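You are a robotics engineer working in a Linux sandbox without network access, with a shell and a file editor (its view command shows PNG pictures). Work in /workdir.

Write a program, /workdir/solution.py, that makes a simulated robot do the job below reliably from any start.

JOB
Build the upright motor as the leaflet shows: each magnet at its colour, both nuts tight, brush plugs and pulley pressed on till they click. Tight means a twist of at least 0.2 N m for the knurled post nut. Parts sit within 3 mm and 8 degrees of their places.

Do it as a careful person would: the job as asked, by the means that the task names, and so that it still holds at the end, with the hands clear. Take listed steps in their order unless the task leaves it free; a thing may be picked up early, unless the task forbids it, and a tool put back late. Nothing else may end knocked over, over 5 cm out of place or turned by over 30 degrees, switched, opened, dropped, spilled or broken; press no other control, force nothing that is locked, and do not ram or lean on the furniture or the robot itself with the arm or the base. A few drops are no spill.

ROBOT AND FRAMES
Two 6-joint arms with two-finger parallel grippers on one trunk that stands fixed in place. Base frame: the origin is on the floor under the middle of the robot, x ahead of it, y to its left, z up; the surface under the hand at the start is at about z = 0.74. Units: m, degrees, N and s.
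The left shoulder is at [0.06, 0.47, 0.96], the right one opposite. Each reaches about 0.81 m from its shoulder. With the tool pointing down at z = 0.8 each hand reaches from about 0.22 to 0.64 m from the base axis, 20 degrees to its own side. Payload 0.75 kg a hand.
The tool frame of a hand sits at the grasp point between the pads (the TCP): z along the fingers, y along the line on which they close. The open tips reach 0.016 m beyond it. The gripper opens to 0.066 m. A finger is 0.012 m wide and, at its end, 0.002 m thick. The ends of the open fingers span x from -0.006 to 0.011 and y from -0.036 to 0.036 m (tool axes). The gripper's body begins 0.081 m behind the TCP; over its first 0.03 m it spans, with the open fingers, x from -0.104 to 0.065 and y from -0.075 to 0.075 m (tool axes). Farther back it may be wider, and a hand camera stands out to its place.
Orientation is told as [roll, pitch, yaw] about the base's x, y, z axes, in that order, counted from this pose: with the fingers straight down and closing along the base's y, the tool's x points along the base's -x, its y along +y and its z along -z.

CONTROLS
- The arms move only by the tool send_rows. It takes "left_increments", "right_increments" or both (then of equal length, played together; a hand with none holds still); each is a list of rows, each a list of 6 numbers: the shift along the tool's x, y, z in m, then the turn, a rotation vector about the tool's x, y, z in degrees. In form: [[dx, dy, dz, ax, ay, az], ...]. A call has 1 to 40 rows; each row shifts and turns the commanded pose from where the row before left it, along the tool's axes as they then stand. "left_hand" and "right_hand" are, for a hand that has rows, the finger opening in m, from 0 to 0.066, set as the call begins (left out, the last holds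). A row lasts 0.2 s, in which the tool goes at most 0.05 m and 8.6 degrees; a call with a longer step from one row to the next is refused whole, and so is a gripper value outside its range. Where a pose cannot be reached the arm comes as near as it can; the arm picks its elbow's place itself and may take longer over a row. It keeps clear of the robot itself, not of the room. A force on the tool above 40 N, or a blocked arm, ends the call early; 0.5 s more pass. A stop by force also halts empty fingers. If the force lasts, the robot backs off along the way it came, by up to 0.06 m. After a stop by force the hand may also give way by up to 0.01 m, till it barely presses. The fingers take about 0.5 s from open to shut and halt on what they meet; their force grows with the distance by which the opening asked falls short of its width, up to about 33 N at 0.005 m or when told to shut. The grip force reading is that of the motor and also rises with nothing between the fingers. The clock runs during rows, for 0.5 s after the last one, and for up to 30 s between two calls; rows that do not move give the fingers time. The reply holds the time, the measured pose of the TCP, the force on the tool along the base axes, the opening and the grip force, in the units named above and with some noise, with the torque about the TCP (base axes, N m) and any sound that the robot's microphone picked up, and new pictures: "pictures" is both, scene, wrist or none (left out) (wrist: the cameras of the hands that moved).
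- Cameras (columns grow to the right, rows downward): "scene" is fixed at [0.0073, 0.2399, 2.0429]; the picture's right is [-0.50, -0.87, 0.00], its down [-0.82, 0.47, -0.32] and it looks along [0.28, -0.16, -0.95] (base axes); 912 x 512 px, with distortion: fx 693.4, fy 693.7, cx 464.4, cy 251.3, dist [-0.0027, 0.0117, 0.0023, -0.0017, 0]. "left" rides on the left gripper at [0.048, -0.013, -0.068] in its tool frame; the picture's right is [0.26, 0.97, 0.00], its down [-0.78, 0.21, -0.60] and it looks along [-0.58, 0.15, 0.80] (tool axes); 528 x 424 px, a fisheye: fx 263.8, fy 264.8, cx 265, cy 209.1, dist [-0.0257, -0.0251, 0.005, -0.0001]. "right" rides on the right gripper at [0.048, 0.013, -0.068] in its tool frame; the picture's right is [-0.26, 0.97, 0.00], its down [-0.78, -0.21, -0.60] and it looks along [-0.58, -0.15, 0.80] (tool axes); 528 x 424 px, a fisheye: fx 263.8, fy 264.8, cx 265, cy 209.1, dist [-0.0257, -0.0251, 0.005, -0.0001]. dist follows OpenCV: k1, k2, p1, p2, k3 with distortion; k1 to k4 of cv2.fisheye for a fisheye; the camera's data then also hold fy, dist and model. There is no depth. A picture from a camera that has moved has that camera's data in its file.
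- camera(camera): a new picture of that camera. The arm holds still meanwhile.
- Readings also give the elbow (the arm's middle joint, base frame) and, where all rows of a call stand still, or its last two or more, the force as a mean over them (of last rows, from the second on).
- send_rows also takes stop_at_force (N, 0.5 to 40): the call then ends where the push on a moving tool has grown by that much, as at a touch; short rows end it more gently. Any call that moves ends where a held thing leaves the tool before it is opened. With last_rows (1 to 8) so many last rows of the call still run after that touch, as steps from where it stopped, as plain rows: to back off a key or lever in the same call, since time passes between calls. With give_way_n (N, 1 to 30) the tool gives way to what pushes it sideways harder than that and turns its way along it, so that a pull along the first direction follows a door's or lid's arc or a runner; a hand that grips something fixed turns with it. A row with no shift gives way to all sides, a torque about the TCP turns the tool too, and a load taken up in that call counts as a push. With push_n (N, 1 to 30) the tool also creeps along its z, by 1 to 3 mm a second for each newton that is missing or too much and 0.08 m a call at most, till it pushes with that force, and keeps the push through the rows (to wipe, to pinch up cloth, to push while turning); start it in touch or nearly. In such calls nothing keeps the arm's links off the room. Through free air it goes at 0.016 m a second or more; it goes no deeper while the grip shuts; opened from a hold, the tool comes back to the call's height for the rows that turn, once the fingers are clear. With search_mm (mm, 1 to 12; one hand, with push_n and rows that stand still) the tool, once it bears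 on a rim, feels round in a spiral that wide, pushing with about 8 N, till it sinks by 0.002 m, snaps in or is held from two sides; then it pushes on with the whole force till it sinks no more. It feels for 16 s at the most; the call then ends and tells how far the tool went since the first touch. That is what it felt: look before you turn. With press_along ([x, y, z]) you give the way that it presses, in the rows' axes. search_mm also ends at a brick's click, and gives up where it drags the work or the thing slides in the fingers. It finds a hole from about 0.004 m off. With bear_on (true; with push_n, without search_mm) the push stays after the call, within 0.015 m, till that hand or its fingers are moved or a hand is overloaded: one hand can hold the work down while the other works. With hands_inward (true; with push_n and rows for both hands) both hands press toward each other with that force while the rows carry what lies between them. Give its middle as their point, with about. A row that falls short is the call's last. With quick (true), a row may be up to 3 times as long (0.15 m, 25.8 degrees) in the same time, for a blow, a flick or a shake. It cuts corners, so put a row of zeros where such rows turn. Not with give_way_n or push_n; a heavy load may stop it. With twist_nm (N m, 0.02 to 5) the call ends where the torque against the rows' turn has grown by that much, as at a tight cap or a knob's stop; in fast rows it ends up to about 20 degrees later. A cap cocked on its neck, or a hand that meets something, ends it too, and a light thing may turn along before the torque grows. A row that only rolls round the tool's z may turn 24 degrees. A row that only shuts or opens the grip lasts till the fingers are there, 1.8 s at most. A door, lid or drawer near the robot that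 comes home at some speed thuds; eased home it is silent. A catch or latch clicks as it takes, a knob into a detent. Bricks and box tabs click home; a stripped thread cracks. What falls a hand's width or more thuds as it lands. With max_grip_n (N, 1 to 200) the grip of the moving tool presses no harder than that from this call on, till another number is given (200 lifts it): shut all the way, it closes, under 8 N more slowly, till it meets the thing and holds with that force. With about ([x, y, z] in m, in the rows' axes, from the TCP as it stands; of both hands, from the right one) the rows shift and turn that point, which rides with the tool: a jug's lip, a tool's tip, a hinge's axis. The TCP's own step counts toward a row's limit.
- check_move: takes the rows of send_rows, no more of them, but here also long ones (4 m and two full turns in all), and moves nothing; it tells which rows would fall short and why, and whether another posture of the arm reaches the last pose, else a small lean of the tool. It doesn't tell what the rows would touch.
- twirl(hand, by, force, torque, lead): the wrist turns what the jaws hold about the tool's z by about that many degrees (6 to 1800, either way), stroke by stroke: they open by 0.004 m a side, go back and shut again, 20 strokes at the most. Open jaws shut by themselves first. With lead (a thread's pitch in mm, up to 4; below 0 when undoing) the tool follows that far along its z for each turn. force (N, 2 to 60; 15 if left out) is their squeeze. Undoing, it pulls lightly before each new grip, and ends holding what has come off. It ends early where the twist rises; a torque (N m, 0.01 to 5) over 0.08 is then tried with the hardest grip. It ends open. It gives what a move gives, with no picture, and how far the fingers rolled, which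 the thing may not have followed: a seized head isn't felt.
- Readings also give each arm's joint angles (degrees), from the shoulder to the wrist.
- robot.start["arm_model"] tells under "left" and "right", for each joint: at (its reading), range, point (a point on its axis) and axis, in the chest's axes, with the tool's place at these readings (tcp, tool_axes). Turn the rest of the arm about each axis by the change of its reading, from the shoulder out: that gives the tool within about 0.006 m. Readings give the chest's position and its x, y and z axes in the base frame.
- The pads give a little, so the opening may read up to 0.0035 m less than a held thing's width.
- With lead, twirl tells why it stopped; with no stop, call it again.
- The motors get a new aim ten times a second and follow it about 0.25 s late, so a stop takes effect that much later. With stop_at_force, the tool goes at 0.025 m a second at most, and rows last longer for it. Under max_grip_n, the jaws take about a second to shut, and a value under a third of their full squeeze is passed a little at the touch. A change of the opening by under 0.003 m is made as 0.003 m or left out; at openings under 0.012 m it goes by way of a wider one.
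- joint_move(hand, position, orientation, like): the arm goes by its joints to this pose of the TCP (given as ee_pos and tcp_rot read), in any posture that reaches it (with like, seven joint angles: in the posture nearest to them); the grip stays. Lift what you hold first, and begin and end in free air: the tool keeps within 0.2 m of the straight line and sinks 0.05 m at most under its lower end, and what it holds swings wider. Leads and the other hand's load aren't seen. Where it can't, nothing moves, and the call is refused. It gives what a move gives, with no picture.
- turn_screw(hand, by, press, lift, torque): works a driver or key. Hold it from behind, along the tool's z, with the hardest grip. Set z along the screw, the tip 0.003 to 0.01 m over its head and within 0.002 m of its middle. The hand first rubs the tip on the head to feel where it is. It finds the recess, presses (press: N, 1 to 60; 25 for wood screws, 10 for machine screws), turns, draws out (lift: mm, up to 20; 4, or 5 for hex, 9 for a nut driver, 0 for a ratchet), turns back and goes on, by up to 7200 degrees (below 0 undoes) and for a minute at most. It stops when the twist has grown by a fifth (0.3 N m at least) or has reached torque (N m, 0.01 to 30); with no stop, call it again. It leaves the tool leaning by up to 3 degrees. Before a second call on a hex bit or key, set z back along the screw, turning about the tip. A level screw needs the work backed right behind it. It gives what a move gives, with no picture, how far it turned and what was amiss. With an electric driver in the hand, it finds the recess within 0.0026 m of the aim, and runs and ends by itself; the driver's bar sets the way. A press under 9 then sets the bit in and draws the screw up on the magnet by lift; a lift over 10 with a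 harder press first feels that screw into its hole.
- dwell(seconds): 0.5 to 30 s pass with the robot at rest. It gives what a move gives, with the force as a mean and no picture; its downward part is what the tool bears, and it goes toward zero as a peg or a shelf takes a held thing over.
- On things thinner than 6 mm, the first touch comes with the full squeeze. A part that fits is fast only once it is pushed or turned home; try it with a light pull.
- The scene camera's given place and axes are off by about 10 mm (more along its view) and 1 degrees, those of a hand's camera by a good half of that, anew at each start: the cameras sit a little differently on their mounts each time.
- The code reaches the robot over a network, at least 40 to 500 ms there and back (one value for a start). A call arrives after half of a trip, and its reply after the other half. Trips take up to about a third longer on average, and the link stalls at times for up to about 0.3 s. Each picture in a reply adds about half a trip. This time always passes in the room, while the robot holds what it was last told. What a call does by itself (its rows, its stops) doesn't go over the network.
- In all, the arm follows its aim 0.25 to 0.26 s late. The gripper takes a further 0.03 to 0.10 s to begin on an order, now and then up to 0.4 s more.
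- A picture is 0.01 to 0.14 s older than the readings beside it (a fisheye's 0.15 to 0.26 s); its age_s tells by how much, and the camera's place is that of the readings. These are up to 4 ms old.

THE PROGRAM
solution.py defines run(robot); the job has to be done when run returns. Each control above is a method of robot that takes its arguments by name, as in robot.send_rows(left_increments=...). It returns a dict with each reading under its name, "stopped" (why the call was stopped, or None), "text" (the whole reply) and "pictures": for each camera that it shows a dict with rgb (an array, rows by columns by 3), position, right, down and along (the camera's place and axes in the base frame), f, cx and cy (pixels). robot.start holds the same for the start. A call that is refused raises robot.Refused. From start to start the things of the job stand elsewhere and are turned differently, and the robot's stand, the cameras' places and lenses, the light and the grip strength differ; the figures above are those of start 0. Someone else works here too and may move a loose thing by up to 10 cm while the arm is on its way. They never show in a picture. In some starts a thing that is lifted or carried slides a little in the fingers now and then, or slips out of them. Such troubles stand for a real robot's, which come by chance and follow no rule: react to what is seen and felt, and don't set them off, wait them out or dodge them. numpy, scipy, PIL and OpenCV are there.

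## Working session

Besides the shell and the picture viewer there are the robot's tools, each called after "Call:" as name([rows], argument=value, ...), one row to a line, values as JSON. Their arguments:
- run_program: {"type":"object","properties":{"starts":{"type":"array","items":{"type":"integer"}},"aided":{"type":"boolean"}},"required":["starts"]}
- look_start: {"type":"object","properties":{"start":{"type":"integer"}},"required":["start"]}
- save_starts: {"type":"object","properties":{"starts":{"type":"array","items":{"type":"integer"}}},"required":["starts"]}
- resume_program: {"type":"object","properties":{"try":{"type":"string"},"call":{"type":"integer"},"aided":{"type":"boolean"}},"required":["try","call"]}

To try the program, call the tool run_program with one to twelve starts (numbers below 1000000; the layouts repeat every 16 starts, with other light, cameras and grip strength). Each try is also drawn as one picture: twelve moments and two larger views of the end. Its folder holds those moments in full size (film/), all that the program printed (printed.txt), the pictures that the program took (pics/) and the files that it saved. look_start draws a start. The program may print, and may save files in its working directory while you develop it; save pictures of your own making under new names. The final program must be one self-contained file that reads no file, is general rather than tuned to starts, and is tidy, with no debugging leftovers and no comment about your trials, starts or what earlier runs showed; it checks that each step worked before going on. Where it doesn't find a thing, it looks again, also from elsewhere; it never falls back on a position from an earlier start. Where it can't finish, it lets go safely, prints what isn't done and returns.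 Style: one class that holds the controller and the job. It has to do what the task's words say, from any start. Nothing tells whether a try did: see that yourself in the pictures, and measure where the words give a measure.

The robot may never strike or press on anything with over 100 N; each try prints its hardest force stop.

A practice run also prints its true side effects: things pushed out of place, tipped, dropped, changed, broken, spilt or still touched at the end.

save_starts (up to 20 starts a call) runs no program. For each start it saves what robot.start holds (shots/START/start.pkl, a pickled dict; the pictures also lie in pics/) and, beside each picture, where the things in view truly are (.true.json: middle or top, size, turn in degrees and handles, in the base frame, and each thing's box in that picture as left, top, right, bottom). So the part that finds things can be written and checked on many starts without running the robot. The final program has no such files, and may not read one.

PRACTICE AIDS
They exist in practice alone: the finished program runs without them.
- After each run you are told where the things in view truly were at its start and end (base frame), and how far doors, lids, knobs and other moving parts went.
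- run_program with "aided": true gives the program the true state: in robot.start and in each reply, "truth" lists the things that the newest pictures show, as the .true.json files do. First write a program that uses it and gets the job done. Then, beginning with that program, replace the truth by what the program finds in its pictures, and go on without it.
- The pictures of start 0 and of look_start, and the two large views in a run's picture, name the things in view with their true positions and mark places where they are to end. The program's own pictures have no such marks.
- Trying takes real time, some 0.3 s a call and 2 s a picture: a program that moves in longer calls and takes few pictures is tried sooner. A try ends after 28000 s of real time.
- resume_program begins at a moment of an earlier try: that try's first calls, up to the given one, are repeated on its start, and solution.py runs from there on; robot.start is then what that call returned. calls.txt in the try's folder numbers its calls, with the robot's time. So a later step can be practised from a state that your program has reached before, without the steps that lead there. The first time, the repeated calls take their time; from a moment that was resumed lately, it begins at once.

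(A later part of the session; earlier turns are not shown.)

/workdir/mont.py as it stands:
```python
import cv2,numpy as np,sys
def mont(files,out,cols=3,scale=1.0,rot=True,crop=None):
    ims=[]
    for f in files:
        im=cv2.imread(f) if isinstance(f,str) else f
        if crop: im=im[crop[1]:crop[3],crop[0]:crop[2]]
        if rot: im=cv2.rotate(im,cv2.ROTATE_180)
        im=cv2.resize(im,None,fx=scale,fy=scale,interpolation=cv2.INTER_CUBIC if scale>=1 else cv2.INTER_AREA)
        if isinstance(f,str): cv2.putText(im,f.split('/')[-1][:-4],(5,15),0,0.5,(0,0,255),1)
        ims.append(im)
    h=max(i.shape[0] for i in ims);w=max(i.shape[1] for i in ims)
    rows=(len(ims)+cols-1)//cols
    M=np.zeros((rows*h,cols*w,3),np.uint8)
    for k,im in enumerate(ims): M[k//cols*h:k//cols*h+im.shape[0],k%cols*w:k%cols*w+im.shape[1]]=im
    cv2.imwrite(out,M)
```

View /workdir/v/a.png

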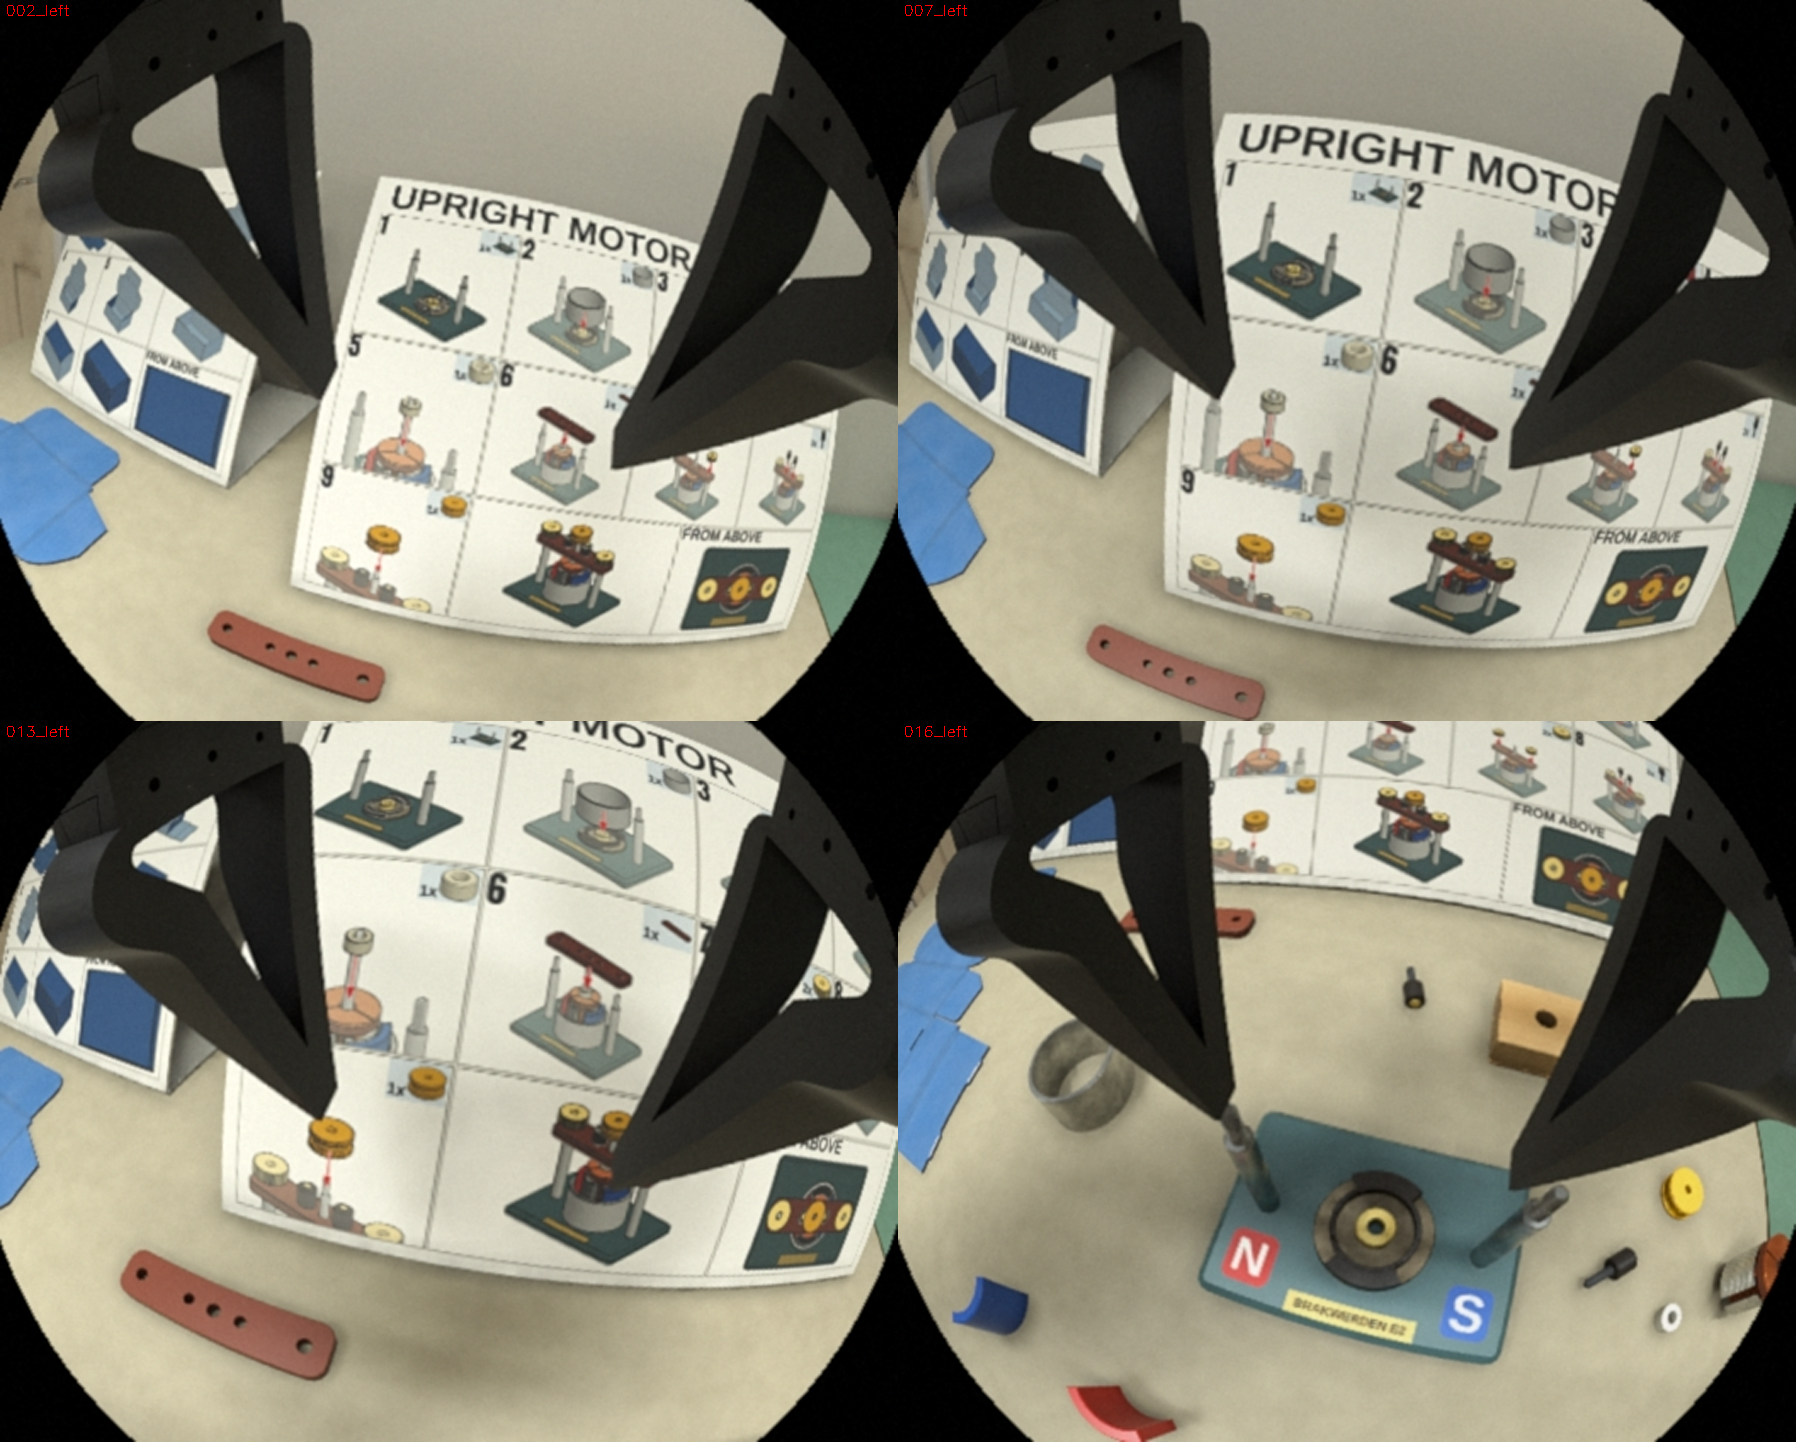

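```bash
cd /workdir; mkdir -p dev; cat > dev/kin.py <<'EOF'
import numpy as np, cv2
from scipy.spatial.transform import Rotation as Rot
R0=np.diag([-1.,1,-1])
def rpy2R(r): return Rot.from_euler('xyz',r,degrees=True).as_matrix()@R0
def R2rpy(R): return Rot.from_matrix(R@R0).as_euler('xyz',degrees=True)
def rv2R(v): return Rot.from_rotvec(v).as_matrix()
def R2rv(R): return Rot.from_matrix(R).as_rotvec()
def Rx(a): c,s=np.cos(a),np.sin(a); return np.array([[1,0,0],[0,c,-s],[0,s,c]])
def Ry(a): c,s=np.cos(a),np.sin(a); return np.array([[c,0,s],[0,1,0],[-s,0,c]])
def Rz(a): c,s=np.cos(a),np.sin(a); return np.array([[c,-s,0],[s,c,0],[0,0,1]])
def T(R=None,p=None):
    M=np.eye(4)
    if R is not None: M[:3,:3]=R
    if p is not None: M[:3,3]=p
    return M
def inv(M): return T(M[:3,:3].T,-M[:3,:3].T@M[:3,3])
SH={'left':np.array([.06,.47,.96]),'right':np.array([.06,-.47,.96])}
L1=np.hypot(.3,.06);A1=np.arctan2(.06,.3);L2=.3;L3=.1997
# q: yaw (about +z), shoulder, elbow, forearm roll, wrist pitch, wrist roll (about tool z)
RT=np.array([[0,0,1.],[0,1,0],[-1,0,0]])
def fk(h,q):
    R=Rz(q[0])@Ry(q[1]); p=SH[h]+R@np.array([.06,0,.3])
    R=R@Ry(q[2]-np.pi/2); p=p+R[:,0]*L2
    R=R@Rx(q[3])@Ry(q[4])@Rx(q[5]); p=p+R[:,0]*L3
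    return T(R@RT,p)
def ik(h,M,flip=False):
    w=M[:3,3]-M[:3,2]*L3-SH[h]
    q0=np.arctan2(w[1],w[0]); r=np.hypot(w[0],w[1]); d=np.linalg.norm(w)
    c=(d*d-L1*L1-L2*L2)/(2*L1*L2)
    if abs(c)>1: return None
    b=np.arccos(c); el=np.arctan2(w[2],r)+np.arctan2(L2*np.sin(b),L1+L2*np.cos(b))
    q1=np.pi/2-el-A1; q2=b+A1
    W=(Rz(q0)@Ry(q1+q2-np.pi/2)).T@M[:3,:3]@RT.T
    q4=np.arccos(np.clip(W[0,0],-1,1)); q3=np.arctan2(W[1,0],-W[2,0]); q5=np.arctan2(W[0,1],W[0,2])
    return np.array([q0,q1,q2,q3,q4,q5])
def pose(r,h): return T(rpy2R(r[h+'_tcp_rot']),r[h+'_ee_pos'])
def campose(pic): 
    R=np.array([pic['right'],pic['down'],pic['along']]).T
    u,_,v=np.linalg.svd(R); return T(u@v,pic['position'])
def project(pic,P):
    P=np.asarray(P,float); x,y,z=P[...,0],P[...,1],P[...,2]; k=pic['dist']
    if pic['model']=='fisheye':
        r=np.hypot(x,y)+1e-12; t=np.arctan2(r,z); t2=t*t
        s=t*(1+t2*(k[0]+t2*(k[1]+t2*(k[2]+t2*k[3]))))/r; u,v=x*s,y*s
    else:
        a,b=x/z,y/z; r2=a*a+b*b; s=1+r2*(k[0]+r2*(k[1]+r2*k[4]))
        u=a*s+2*k[2]*a*b+k[3]*(r2+2*a*a); v=b*s+k[2]*(r2+2*b*b)+2*k[3]*a*b
    return np.stack([pic['f']*u+pic['cx'],pic['fy']*v+pic['cy']],-1)
def rays(pic,uv):
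    uv=np.asarray(uv,float); u=(uv[...,0]-pic['cx'])/pic['f']; v=(uv[...,1]-pic['cy'])/pic['fy']; k=pic['dist']
    if pic['model']=='fisheye':
        d=np.hypot(u,v)+1e-12; t=d.copy()
        for _ in range(12):
            t2=t*t; t=np.minimum(d/(1+t2*(k[0]+t2*(k[1]+t2*(k[2]+t2*k[3])))),1.6)
        return np.stack([u/d*np.sin(t),v/d*np.sin(t),np.cos(t)],-1)
    a,b=u.copy(),v.copy()
    for _ in range(6):
        r2=a*a+b*b; s=1+r2*(k[0]+r2*(k[1]+r2*k[4]))
        a,b=(u-2*k[2]*a*b-k[3]*(r2+2*a*a))/s,(v-k[2]*(r2+2*b*b)-2*k[3]*a*b)/s
    D=np.stack([a,b,np.ones_like(a)],-1); return D/np.linalg.norm(D,axis=-1,keepdims=True)
def xf(M,P): return np.asarray(P)@M[:3,:3].T+M[:3,3]
EOF
cat > dev/bot.py <<'EOF'
import numpy as np,pickle
from kin import *
class Bot:
    def __init__(s,robot):
        s.robot=robot; s.r=robot.start; s.log=[dict(tag='start',r=robot.start)]
        s.cmd={h:pose(s.r,h) for h in SH}
    def call(s,name,tag='',**kw):
        s.r=getattr(s.robot,name)(**kw); s.log.append(dict(tag=tag,name=name,kw=kw,r=s.r,cmd={h:s.cmd[h].copy() for h in SH})); return s.r
    def rows(s,A,B,v=.03,w=6,n=None):
        rv=R2rv(A[:3,:3].T@B[:3,:3]); d=B[:3,3]-A[:3,3]
        n=n or int(max(np.linalg.norm(d)/v,np.degrees(np.linalg.norm(rv))/w))+1
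        return [[float(x) for x in np.r_[(A[:3,:3]@rv2R(rv*i/n)).T@d/n,np.degrees(rv)/n]] for i in range(n)]
    def go(s,h,M,pic='none',tag='',rest=2,v=.03,**kw):
        rows=s.rows(s.cmd[h],M,v=v)+[[0]*6]*rest; s.cmd[h]=M.copy()
        while len(rows)>40: s.call('send_rows',**{h+'_increments':rows[:30]}); rows=rows[30:]
        r=s.call('send_rows',tag,**{h+'_increments':rows},pictures=pic,**kw)
        if r['stopped']: print(tag,r['stopped'])
        return r
    def save(s): pickle.dump(s.log,open('log.pkl','wb'))
def P(p,rpy): return T(rpy2R(rpy),p)
EOF
cat > solution.py <<'EOF'
import sys; sys.path.insert(0,'/workdir/dev')
from bot import *
def run(robot):
    b=Bot(robot)
    b.go('right',P([.33,-.3,1.0],[0,0,0]))
    p=np.array([.42,.15,.88])
    b.go('left',P(p,[0,0,0]),tag='id')
    for ax in range(3):
        for sg,n in ((1,8),(-1,16),(1,8)):
            for i in range(n):
                p[ax]+=sg*.002; b.go('left',P(p,[0,0,0]),tag='id')
    rpy=np.zeros(3)
    for ax in range(3):
        for sg,n in ((1,4),(-1,8),(1,4)):
            for i in range(n):
                rpy[ax]+=sg*1; b.go('left',P(p,rpy),tag='id')
    b.call('dwell','id',seconds=10)
    b.call('dwell','id',seconds=10)
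    b.save()
EOF
python3 -c "
import sys; sys.path.insert(0,'dev')
from kin import *
import pickle
for i in range(4):
  d=pickle.load(open(f'shots/{i}/start.pkl','rb'))
  for h in SH:
    q=ik(h,pose(d,h)); print(np.degrees(q).round(2),d['arm_model'][h]['at'],np.abs(fk(h,q)-pose(d,h)).max().round(6))
    print((inv(pose(d,h))@campose(d['pictures'][h]))[:3].round(4).ravel(), {k:d['pictures'][h][k] for k in ('f','fy','cx','cy','dist')})
"
```

```text
[-4.206e+01  1.312e+01  8.172e+01 -7.000e-02  8.644e+01 -4.185e+01] [42.05, 13.23, 0.0, 81.57, 0.09, 86.46, 41.8] 0.0
[ 2.570e-01 -7.750e-01 -5.774e-01  4.790e-02  9.664e-01  2.065e-01
  1.530e-01 -1.230e-02  6.000e-04 -5.973e-01  8.020e-01 -6.820e-02] {'f': 263.8, 'fy': 264.8, 'cx': 265.0, 'cy': 209.1, 'dist': array([-0.0257, -0.0251,  0.005 , -0.0001])}
[ 5.227e+01  1.796e+01  7.328e+01 -5.000e-02  9.011e+01  5.187e+01] [52.27, 18.04, 0.0, 73.18, -0.04, 90.13, 51.85] 0.0
[-2.562e-01 -7.753e-01 -5.773e-01  4.810e-02  9.666e-01 -2.057e-01
 -1.526e-01  1.300e-02 -5.000e-04 -5.972e-01  8.021e-01 -6.730e-02] {'f': 263.8, 'fy': 264.8, 'cx': 265.0, 'cy': 209.1, 'dist': array([-0.0257, -0.0251,  0.005 , -0.0001])}
[-5.243e+01  1.961e+01  6.857e+01  4.000e-02  9.319e+01 -5.232e+01] [52.43, 19.7, 0.0, 68.44, -0.02, 93.21, 52.21] 0.0
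[ 2.567e-01 -7.747e-01 -5.779e-01  4.750e-02  9.665e-01  2.056e-01
  1.537e-01 -1.280e-02 -3.000e-04 -5.980e-01  8.015e-01 -6.810e-02] {'f': 263.8, 'fy': 264.8, 'cx': 265.0, 'cy': 209.1, 'dist': array([-0.0257, -0.0251,  0.005 , -0.0001])}
[5.995e+01 1.204e+01 7.110e+01 6.000e-02 9.795e+01 5.955e+01] [59.95, 12.14, 0.0, 70.94, 0.11, 98.04, 59.55] 0.0
[-0.2549 -0.7755 -0.5777  0.0477  0.967  -0.2051 -0.1513  0.0122 -0.0012
 -0.5971  0.8021 -0.0675] {'f': 263.8, 'fy': 264.8, 'cx': 265.0, 'cy': 209.1, 'dist': array([-0.0257, -0.0251,  0.005 , -0.0001])}
[-2.193e+01  1.431e+01  8.287e+01 -4.000e-02  8.399e+01 -2.183e+01] [21.94, 14.51, 0.0, 82.62, 0.04, 84.14, 21.78] 0.0
[ 0.256  -0.7758 -0.5767  0.0471  0.9667  0.2047  0.1537 -0.0121 -0.0011
 -0.5968  0.8024 -0.0682] {'f': 263.8, 'fy': 264.8, 'cx': 265.0, 'cy': 209.1, 'dist': array([-0.0257, -0.0251,  0.005 , -0.0001])}
[4.475e+01 2.389e+01 7.721e+01 6.000e-02 8.011e+01 4.433e+01] [44.69, 23.98, 0.0, 77.1, 0.13, 80.17, 44.21] 0.0
[-2.553e-01 -7.757e-01 -5.772e-01  4.660e-02  9.669e-01 -2.054e-01
 -1.516e-01  1.240e-02 -9.000e-04 -5.968e-01  8.024e-01 -6.740e-02] {'f': 263.8, 'fy': 264.8, 'cx': 265.0, 'cy': 209.1, 'dist': array([-0.0257, -0.0251,  0.005 , -0.0001])}
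[-5.971e+01  9.000e+00  7.686e+01 -1.000e-02  9.530e+01 -5.951e+01] [59.7, 9.13, 0.0, 76.7, 0.01, 95.35, 59.45] 0.0
[ 2.564e-01 -7.761e-01 -5.761e-01  4.740e-02  9.666e-01  2.055e-01
  1.533e-01 -1.320e-02 -6.000e-04 -5.961e-01  8.029e-01 -6.810e-02] {'f': 263.8, 'fy': 264.8, 'cx': 265.0, 'cy': 209.1, 'dist': array([-0.0257, -0.0251,  0.005 , -0.0001])}
[5.303e+01 2.156e+01 7.039e+01 3.000e-02 8.933e+01 5.272e+01] [53.01, 21.69, 0.0, 70.2, 0.05, 89.42, 52.62] 0.0
[-2.552e-01 -7.767e-01 -5.759e-01  4.790e-02  9.669e-01 -2.047e-01
 -1.524e-01  1.190e-02  5.000e-04 -5.957e-01  8.032e-01 -6.730e-02] {'f': 263.8, 'fy': 264.8, 'cx': 265.0, 'cy': 209.1, 'dist': array([-0.0257, -0.0251,  0.005 , -0.0001])}
```

Call:
run_program(starts=[0])

```text
start 0: the program ran to its end; ended at 217 s after 148 calls; force stops 0; side effects: none; picture: runs/004_start0/film.png
truly, at the start (base frame, m): steel yoke ring middle [0.431, 0.235, 0.756], turned 164.0 degrees; red magnet middle [0.285, 0.132, 0.759], turned 174.0 degrees; blue magnet middle [0.29, 0.217, 0.759], turned -110.0 degrees; copper armature middle [0.4, -0.154, 0.789], turned 65.0 degrees; white thrust collar middle [0.383, -0.1, 0.744], turned -161.0 degrees; brown bearing bridge middle [0.582, 0.254, 0.744], turned -86.0 degrees; knurled post nut middle [0.24, -0.024, 0.746], turned -50.0 degrees; knurled post nut middle [0.289, -0.122, 0.746], turned 43.0 degrees; black brush plug middle [0.552, 0.074, 0.746], turned 16.0 degrees; black brush plug middle [0.405, -0.055, 0.746], turned 123.0 degrees; yellow drive pulley middle [0.454, -0.106, 0.746], turned -49.0 degrees; motor foot middle [0.4, 0.06, 0.786], turned -90.0 degrees; blue mailer right inner wall middle [0.377, 0.386, 0.741],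 turned to 0.0 degrees (shut 90.0, open 0.0); drilled parts block middle [0.535, -0.04, 0.751], turned -90.0 degrees; blue mailer right wall top middle [0.377, 0.42, 0.741], turned to 0.0 degrees (shut 90.0, open 0.0); blue mailer right outer wall middle [0.377, 0.455, 0.741], turned to 0.0 degrees (shut 90.0, open 0.0)
truly, at the end (base frame, m): steel yoke ring middle [0.431, 0.235, 0.756], turned 164.0 degrees; red magnet middle [0.285, 0.132, 0.759], turned 174.0 degrees; blue magnet middle [0.29, 0.217, 0.759], turned -110.0 degrees; copper armature middle [0.4, -0.154, 0.789], turned 65.0 degrees; white thrust collar middle [0.383, -0.1, 0.744], turned -161.0 degrees; brown bearing bridge middle [0.582, 0.254, 0.744], turned -86.0 degrees; knurled post nut middle [0.24, -0.024, 0.746], turned -50.0 degrees; knurled post nut middle [0.289, -0.122, 0.746], turned 43.0 degrees; black brush plug middle [0.552, 0.074, 0.746], turned 16.0 degrees; black brush plug middle [0.405, -0.055, 0.746], turned 123.0 degrees; yellow drive pulley middle [0.454, -0.106, 0.746], turned -49.0 degrees; motor foot middle [0.4, 0.06, 0.786], turned -90.0 degrees; drilled parts block middle [0.535, -0.04, 0.751], turned -90.0 degrees; blue mailer right inner wall middle [0.377, 0.386, 0.741], turned to 0.0 degrees (shut 90.0, open 0.0); blue mailer right wall top middle [0.377, 0.42, 0.741], turned to 0.0 degrees (shut 90.0, open 0.0); blue mailer right outer wall middle [0.377, 0.455, 0.741], turned to 0.0 degrees (shut 90.0, open 0.0)
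truly, parts that move: blue mailer right inner wall turns from 90 (shut) to 0 (open) degrees: 0 at the start, 0 to 0 on the way, 0 at the end; blue mailer right wall top turns from 90 (shut) to 0 (open) degrees: 0 at the start, 0 to 0 on the way, 0 at the end; blue mailer right outer wall turns from 90 (shut) to 0 (open) degrees: 0 at the start, 0 to 0 on the way, 0 at the end
```

```bash
cd /workdir; cat > dev/plot.py <<'EOF'
import cv2,numpy as np
COL=[(255,0,0),(0,0,255),(0,160,0),(200,0,200),(0,160,200),(90,90,90)]
def plot(series,w=500,h=200,title='',dots=False):
    im=np.full((h,w,3),255,np.uint8)
    S=[(np.arange(len(s)),np.asarray(s)) if np.ndim(s)==1 else (np.asarray(s[0]),np.asarray(s[1])) for s in series]
    x0=min(s[0].min() for s in S);x1=max(s[0].max() for s in S);y0=min(s[1].min() for s in S);y1=max(s[1].max() for s in S)
    X=lambda x:45+(x-x0)/(x1-x0+1e-12)*(w-55);Y=lambda y:h-18-(y-y0)/(y1-y0+1e-12)*(h-35)
    for y in np.linspace(y0,y1,5): cv2.line(im,(45,int(Y(y))),(w,int(Y(y))),(225,225,225)); cv2.putText(im,f'{y:.3g}',(0,int(Y(y))+4),0,.35,(0,0,0))
    for x in np.linspace(x0,x1,5): cv2.putText(im,f'{x:.3g}',(int(X(x))-15,h-3),0,.35,(0,0,0))
    for (x,y),c in zip(S,COL*3):
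        pts=np.stack([X(x),Y(y)],1).astype(np.int32)
        if dots:
            for p in pts: cv2.circle(im,tuple(map(int,p)),2,c,-1)
        else: cv2.polylines(im,[pts],False,c,1,cv2.LINE_AA)
    cv2.putText(im,title,(60,12),0,.45,(0,0,0)); return im
def grid(ims,cols):
    while len(ims)%cols: ims=ims+[np.zeros_like(ims[0])]
    return np.vstack([np.hstack(ims[i:i+cols]) for i in range(0,len(ims),cols)])
EOF
python3 -c "
import sys; sys.path.insert(0,'dev')
from kin import *; from plot import *
import pickle
L=[l for l in pickle.load(open('runs/004_start0/log.pkl','rb')) if l['tag']=='id']
qc=np.degrees([ik('left',l['cmd']['left']) for l in L]); qm=np.degrees([ik('left',pose(l['r'],'left')) for l in L])
ims=[plot([qc[:,j],qm[:,j]],title=f'q{j} cmd(blue) meas') for j in range(6)]
ims+=[plot([qm[:,j]-qc[:,j]],title=f'q{j} err') for j in range(6)]
pc=np.array([l['cmd']['left'][:3,3] for l in L]);pm=np.array([l['r']['left_ee_pos'] for l in L]);F=np.array([l['r']['left_wrist_force'] for l in L])
ims+=[plot([1e3*(pm-pc)[:,j],F[:,j]],title=f'p{j} err mm, force') for j in range(3)]
cv2.imwrite('v/a.png',grid(ims,3))
print(pm[-3:])
"
```

```text
[[0.4188 0.1488 0.8807]
 [0.4198 0.1491 0.8806]
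 [0.4199 0.149  0.8803]]
```

View /workdir/v/a.png

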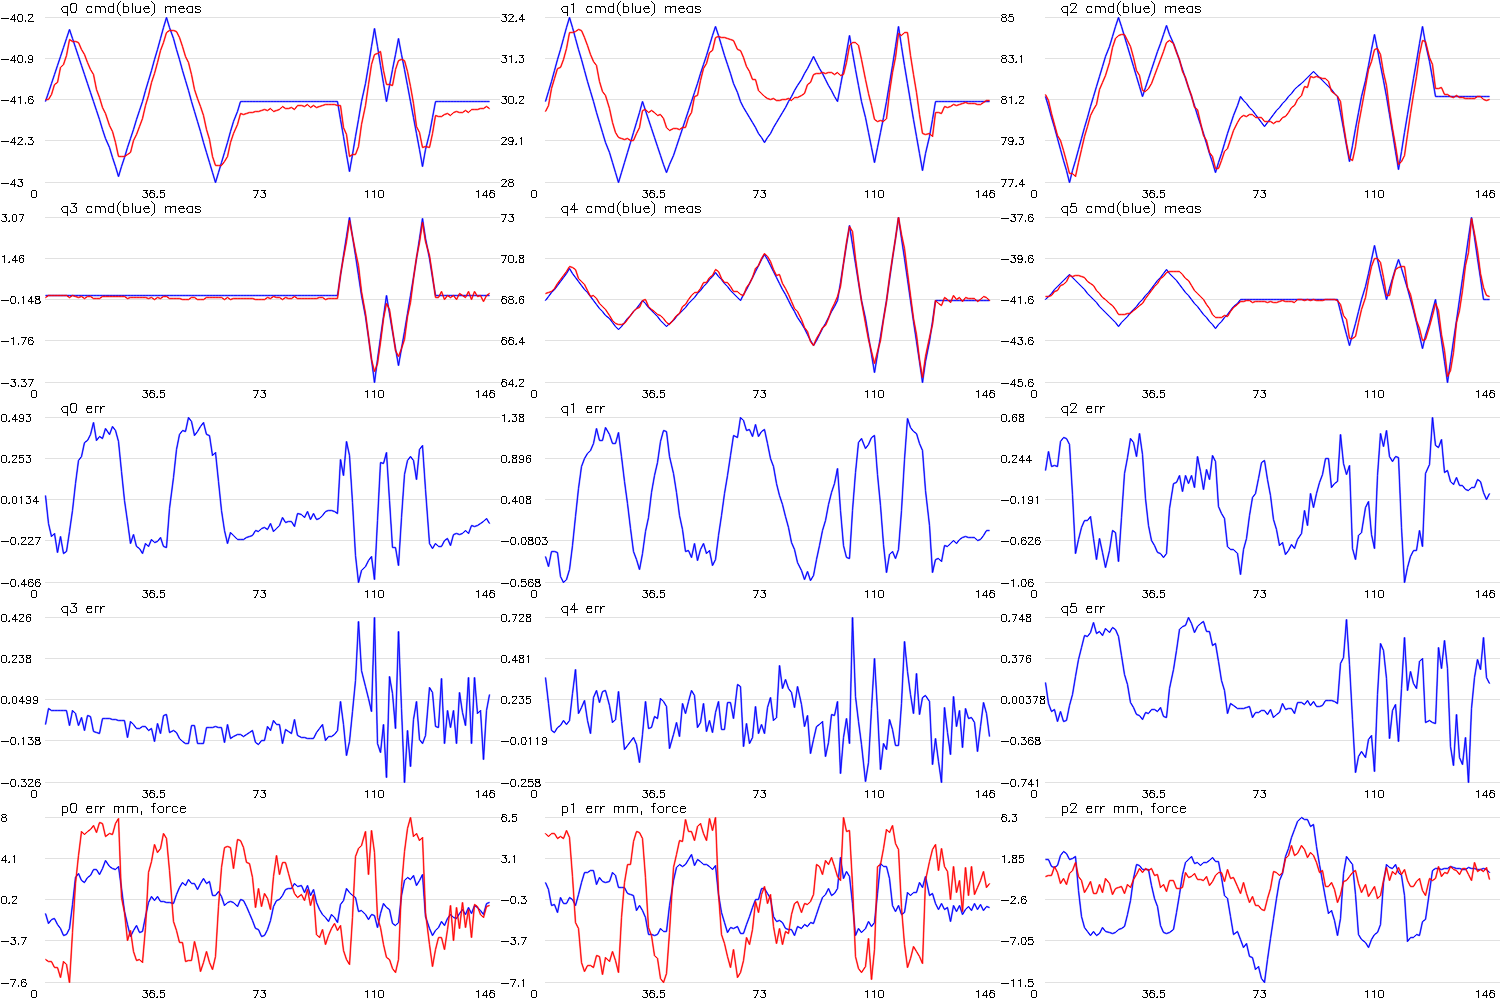

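```bash
cd /workdir; cat > solution.py <<'EOF'
import sys; sys.path.insert(0,'/workdir/dev')
from bot import *
def run(robot):
    b=Bot(robot)
    def view(h,p,rpy,tag,safe=True):
        M=P(p,rpy)
        if ik(h,M) is None: print('unreach',tag,p,rpy); return
        if safe:
            U=b.cmd[h].copy(); U[2,3]=max(U[2,3],.9); b.go(h,U,rest=0)
            U=M.copy(); U[2,3]=max(U[2,3],.9); b.go(h,U,rest=0)
        b.go(h,M,'wrist',tag,rest=4)
    b.go('right',P([.33,-.3,1.0],[0,0,0]))
    # foot
    for p,rpy in [((.40,.06,.87),(0,0,0)),((.37,.06,.87),(0,0,0)),((.40,.06,.87),(0,0,-45)),((.40,.06,.87),(0,0,45)),((.40,.10,.87),(0,0,-90)),((.40,.03,.87),(0,0,90)),((.42,.06,.87),(0,20,0))]:
        view('left',p,rpy,'foot',False)
    view('left',(.40,.06,.80),(0,0,-90),'foot')
    view('left',(.40,.06,.785),(0,0,-90),'foot',False)
    view('left',(.34,.06,.79),(0,-25,0),'foot')
    view('left',(.33,.06,.83),(0,-35,0),'foot',False)
    view('left',(.431,.235,.80),(0,0,0),'ring')
    view('left',(.385,.235,.785),(0,-25,0),'ring')
    view('left',(.29,.217,.80),(0,0,0),'blue')
    view('left',(.29,.217,.80),(0,20,0),'blue',False)
    view('left',(.29,.217,.78),(0,0,-20),'blue',False)
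    view('left',(.27,.217,.775),(0,-25,0),'blue')
    view('left',(.582,.254,.78),(0,0,0),'bridge')
    view('left',(.582,.254,.78),(0,0,-80),'bridge',False)
    view('left',(.552,.074,.775),(0,-15,-60),'plug')
    b.go('left',P([.45,.25,.95],[0,0,0]))
    b.go('left',P([.35,.3,.95],[0,0,0]))
    view('right',(.405,-.055,.772),(0,0,33),'plug')
    view('right',(.383,-.10,.772),(0,0,60),'collar')
    view('right',(.454,-.106,.772),(0,0,60),'pulley')
    view('right',(.46,-.12,.772),(0,-25,90),'pulley')
    view('right',(.289,-.122,.772),(0,0,0),'nut')
    view('right',(.275,-.122,.772),(0,-25,0),'nut')
    view('right',(.40,-.154,.86),(0,0,0),'arm')
    view('right',(.40,-.19,.81),(0,-35,90),'arm')
    view('right',(.40,-.2,.785),(0,-35,90),'arm',False)
    view('right',(.52,-.05,.79),(0,-10,20),'block')
    view('right',(.60,-.02,.97),(0,-45,10),'leaf')
    view('right',(.63,-.03,.90),(0,-45,10),'leaf',False)
    view('right',(.62,-.03,.82),(0,-25,10),'leaf',False)
    view('right',(.35,-.12,.93),(0,0,0),'x')
    b.go('left',P([.35,.1,.95],[0,0,-90]),'both','other',rest=4)
    b.go('right',P([.35,-.12,.93],[0,-30,90]),'both','other',rest=4)
    for w in (.05,.04,.03,.02,.01,0):
        b.go('right',b.cmd['right'],'wrist','grip',rest=6,right_hand=w)
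    b.save()
EOF
```

```text
(no output)
```

Call:
run_program(starts=[0], aided=true)

```text
start 0: the program ran to its end; ended at 202 s after 82 calls; force stops 0; side effects: none; picture: runs/005_start0/film.png
truly, at the start (base frame, m): steel yoke ring middle [0.431, 0.235, 0.756], turned 164.0 degrees; red magnet middle [0.285, 0.132, 0.759], turned 174.0 degrees; blue magnet middle [0.29, 0.217, 0.759], turned -110.0 degrees; copper armature middle [0.4, -0.154, 0.789], turned 65.0 degrees; white thrust collar middle [0.383, -0.1, 0.744], turned -161.0 degrees; brown bearing bridge middle [0.582, 0.254, 0.744], turned -86.0 degrees; knurled post nut middle [0.24, -0.024, 0.746], turned -50.0 degrees; knurled post nut middle [0.289, -0.122, 0.746], turned 43.0 degrees; black brush plug middle [0.552, 0.074, 0.746], turned 16.0 degrees; black brush plug middle [0.405, -0.055, 0.746], turned 123.0 degrees; yellow drive pulley middle [0.454, -0.106, 0.746], turned -49.0 degrees; motor foot middle [0.4, 0.06, 0.786], turned -90.0 degrees; blue mailer right inner wall middle [0.377, 0.386, 0.741], turned to 0.0 degrees (shut 90.0, open 0.0); drilled parts block middle [0.535, -0.04, 0.751], turned -90.0 degrees; blue mailer right wall top middle [0.377, 0.42, 0.741], turned to 0.0 degrees (shut 90.0, open 0.0); blue mailer right outer wall middle [0.377, 0.455, 0.741], turned to 0.0 degrees (shut 90.0, open 0.0)
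truly, at the end (base frame, m): steel yoke ring middle [0.431, 0.235, 0.756], turned 164.0 degrees; red magnet middle [0.285, 0.132, 0.759], turned 174.0 degrees; blue magnet middle [0.29, 0.217, 0.759], turned -110.0 degrees; copper armature middle [0.4, -0.154, 0.789], turned 65.0 degrees; white thrust collar middle [0.383, -0.1, 0.744], turned -161.0 degrees; brown bearing bridge middle [0.582, 0.254, 0.744], turned -86.0 degrees; knurled post nut middle [0.24, -0.024, 0.746], turned -50.0 degrees; knurled post nut middle [0.289, -0.122, 0.746], turned 43.0 degrees; black brush plug middle [0.552, 0.074, 0.746], turned 16.0 degrees; black brush plug middle [0.405, -0.055, 0.746], turned 123.0 degrees; yellow drive pulley middle [0.454, -0.106, 0.746], turned -49.0 degrees; drilled parts block middle [0.535, -0.04, 0.751], turned -90.0 degrees; motor foot middle [0.4, 0.06, 0.786], turned -90.0 degrees; leaflet middle [0.753, 0.083, 0.873], turned -84.0 degrees; blue mailer right inner wall middle [0.377, 0.386, 0.741], turned to 0.0 degrees (shut 90.0, open 0.0); blue mailer right wall top middle [0.377, 0.42, 0.741], turned to 0.0 degrees (shut 90.0, open 0.0)
truly, parts that move: blue mailer right inner wall turns from 90 (shut) to 0 (open) degrees: 0 at the start, 0 to 0 on the way, 0 at the end; blue mailer right wall top turns from 90 (shut) to 0 (open) degrees: 0 at the start, 0 to 0 on the way, 0 at the end; blue mailer right outer wall turns from 90 (shut) to 0 (open) degrees: 0 at the start, 0 to 0 on the way, 0 at the end; blue mailer right back ear turns from 90 (shut) to 0 (open) degrees: 0 at the start, 0 to 0 on the way, 0 at the end; blue mailer right front ear turns from 90 (shut) to 0 (open) degrees: -0 at the start, -0 to -0 on the way, -0 at the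 end; blue mailer right lid wing turns from 90 (shut) to 0 (open) degrees: 0 at the start, 0 to 0 on the way, 0 at the end
unreach leaf (0.62, -0.03, 0.82) (0, -25, 10)
 stopped in row 10 (right hand): the arm was blocked; the commanded pose is now the measured one
```

```bash
cd /workdir; cat >> mont.py <<'EOF'
import pickle
def load(run): return pickle.load(open(f'runs/{run}/log.pkl','rb'))
def shots(L,tags=None):
    out=[]
    for i,l in enumerate(L):
        for h,p in l['r'].get('pictures',{}).items():
            if tags is None or l['tag'] in tags: out.append((i,l,h,p))
    return out
def bgr(p): return np.ascontiguousarray(p['rgb'][:,:,::-1])
EOF
python3 -c "
from mont import *
L=load('005_start0')
print([(i,l['tag'],h) for i,l,h,p in shots(L)])
print([(i,l['r']['stopped'],l['r']['right_ee_pos'],l['r']['right_tcp_rot'],l['r']['right_joint angles']) for i,l in enumerate(L) if l['r']['stopped']])
S=shots(L,['foot'])
mont([bgr(S[k][3]) for k in (1,4,7,8,9,10)],'v/a.png',3,1.25)
"
```

```text
[(0, 'start', 'scene'), (0, 'start', 'right'), (0, 'start', 'left'), (2, 'foot', 'left'), (3, 'foot', 'left'), (4, 'foot', 'left'), (5, 'foot', 'left'), (6, 'foot', 'left'), (7, 'foot', 'left'), (8, 'foot', 'left'), (11, 'foot', 'left'), (12, 'foot', 'left'), (15, 'foot', 'left'), (16, 'foot', 'left'), (19, 'ring', 'left'), (22, 'ring', 'left'), (25, 'blue', 'left'), (26, 'blue', 'left'), (27, 'blue', 'left'), (30, 'blue', 'left'), (33, 'bridge', 'left'), (34, 'bridge', 'left'), (37, 'plug', 'left'), (42, 'plug', 'right'), (45, 'collar', 'right'), (48, 'pulley', 'right'), (51, 'pulley', 'right'), (54, 'nut', 'right'), (57, 'nut', 'right'), (60, 'arm', 'right'), (63, 'arm', 'right'), (64, 'arm', 'right'), (67, 'block', 'right'), (70, 'leaf', 'right'), (71, 'leaf', 'right'), (74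, 'x', 'right'), (75, 'other', 'scene'), (75, 'other', 'left'), (76, 'other', 'scene'), (76, 'other', 'right'), (77, 'grip', 'right'), (78, 'grip', 'right'), (79, 'grip', 'right'), (80, 'grip', 'right'), (81, 'grip', 'right'), (82, 'grip', 'right')]
[(73, 'stopped in row 10 (right hand): the arm was blocked; the commanded pose is now the measured one', [0.4477, -0.067, 0.8789], [-14.1, -0.4, 0.8], [49.5, 71.8, 0.0, 3.7, -10.4, 114.6, 45.1])]
```

View /workdir/v/a.png

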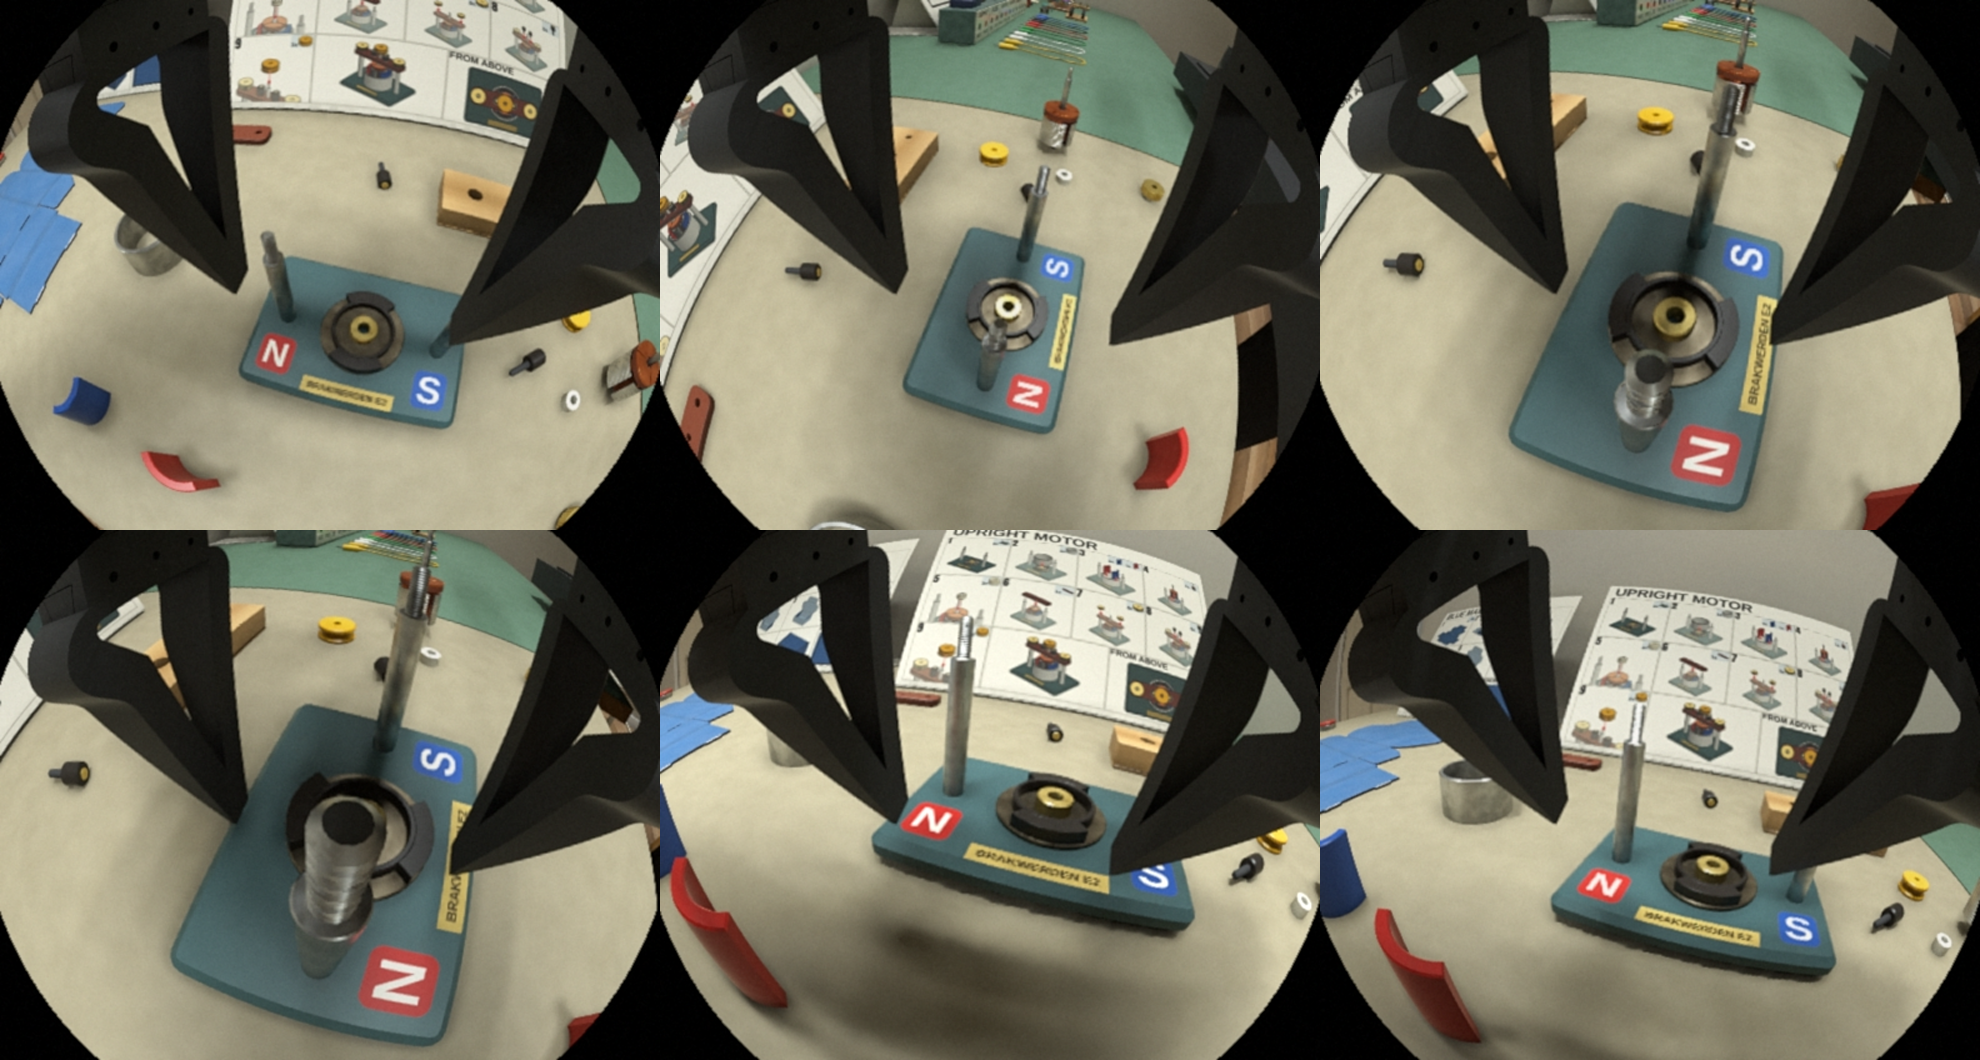

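```bash
cd /workdir; cat >> mont.py <<'EOF'
import sys; sys.path.insert(0,'/workdir/dev')
from kin import *
def crop(p,c,half=50,out=400,gamma=1.0):
    im=bgr(p); s=out/(2*half)
    M=np.array([[-s,0,out/2+s*c[0]],[0,-s,out/2+s*c[1]]])
    o=cv2.warpAffine(im,M,(out,out),flags=cv2.INTER_CUBIC)
    return (255*(o/255.)**gamma).astype(np.uint8)
EOF
python3 -c "
from mont import *
L=load('005_start0')
def pic(i): return list(L[i]['r']['pictures'].values())[-1]
def at(i,P,half,g=.75):
    p=pic(i); c=project(p,xf(inv(campose(p)),P)); return crop(p,c,half,390,g)
ims=[at(i,(.4,.06,.757),60,.6) for i in (2,4,11,15,16)]
ims+=[at(i,(.431,.235,.756),95) for i in (19,22)]
ims+=[at(i,(.29,.217,.759),80) for i in (25,27,30)]
ims+=[at(i,(.582,.254,.744),140) for i in (33,)]+[at(37,(.552,.074,.746),60,.6),at(42,(.405,-.055,.746),60,.6),at(45,(.383,-.1,.744),45),at(48,(.454,-.106,.746),60),at(51,(.454,-.106,.746),60),at(54,(.289,-.122,.746),60),at(57,(.289,-.122,.746),60),at(60,(.4,-.154,.80),70),at(64,(.4,-.154,.79),150)]
mont(ims,'v/a.png',5,1,False)
"
```

```text
(no output)
```

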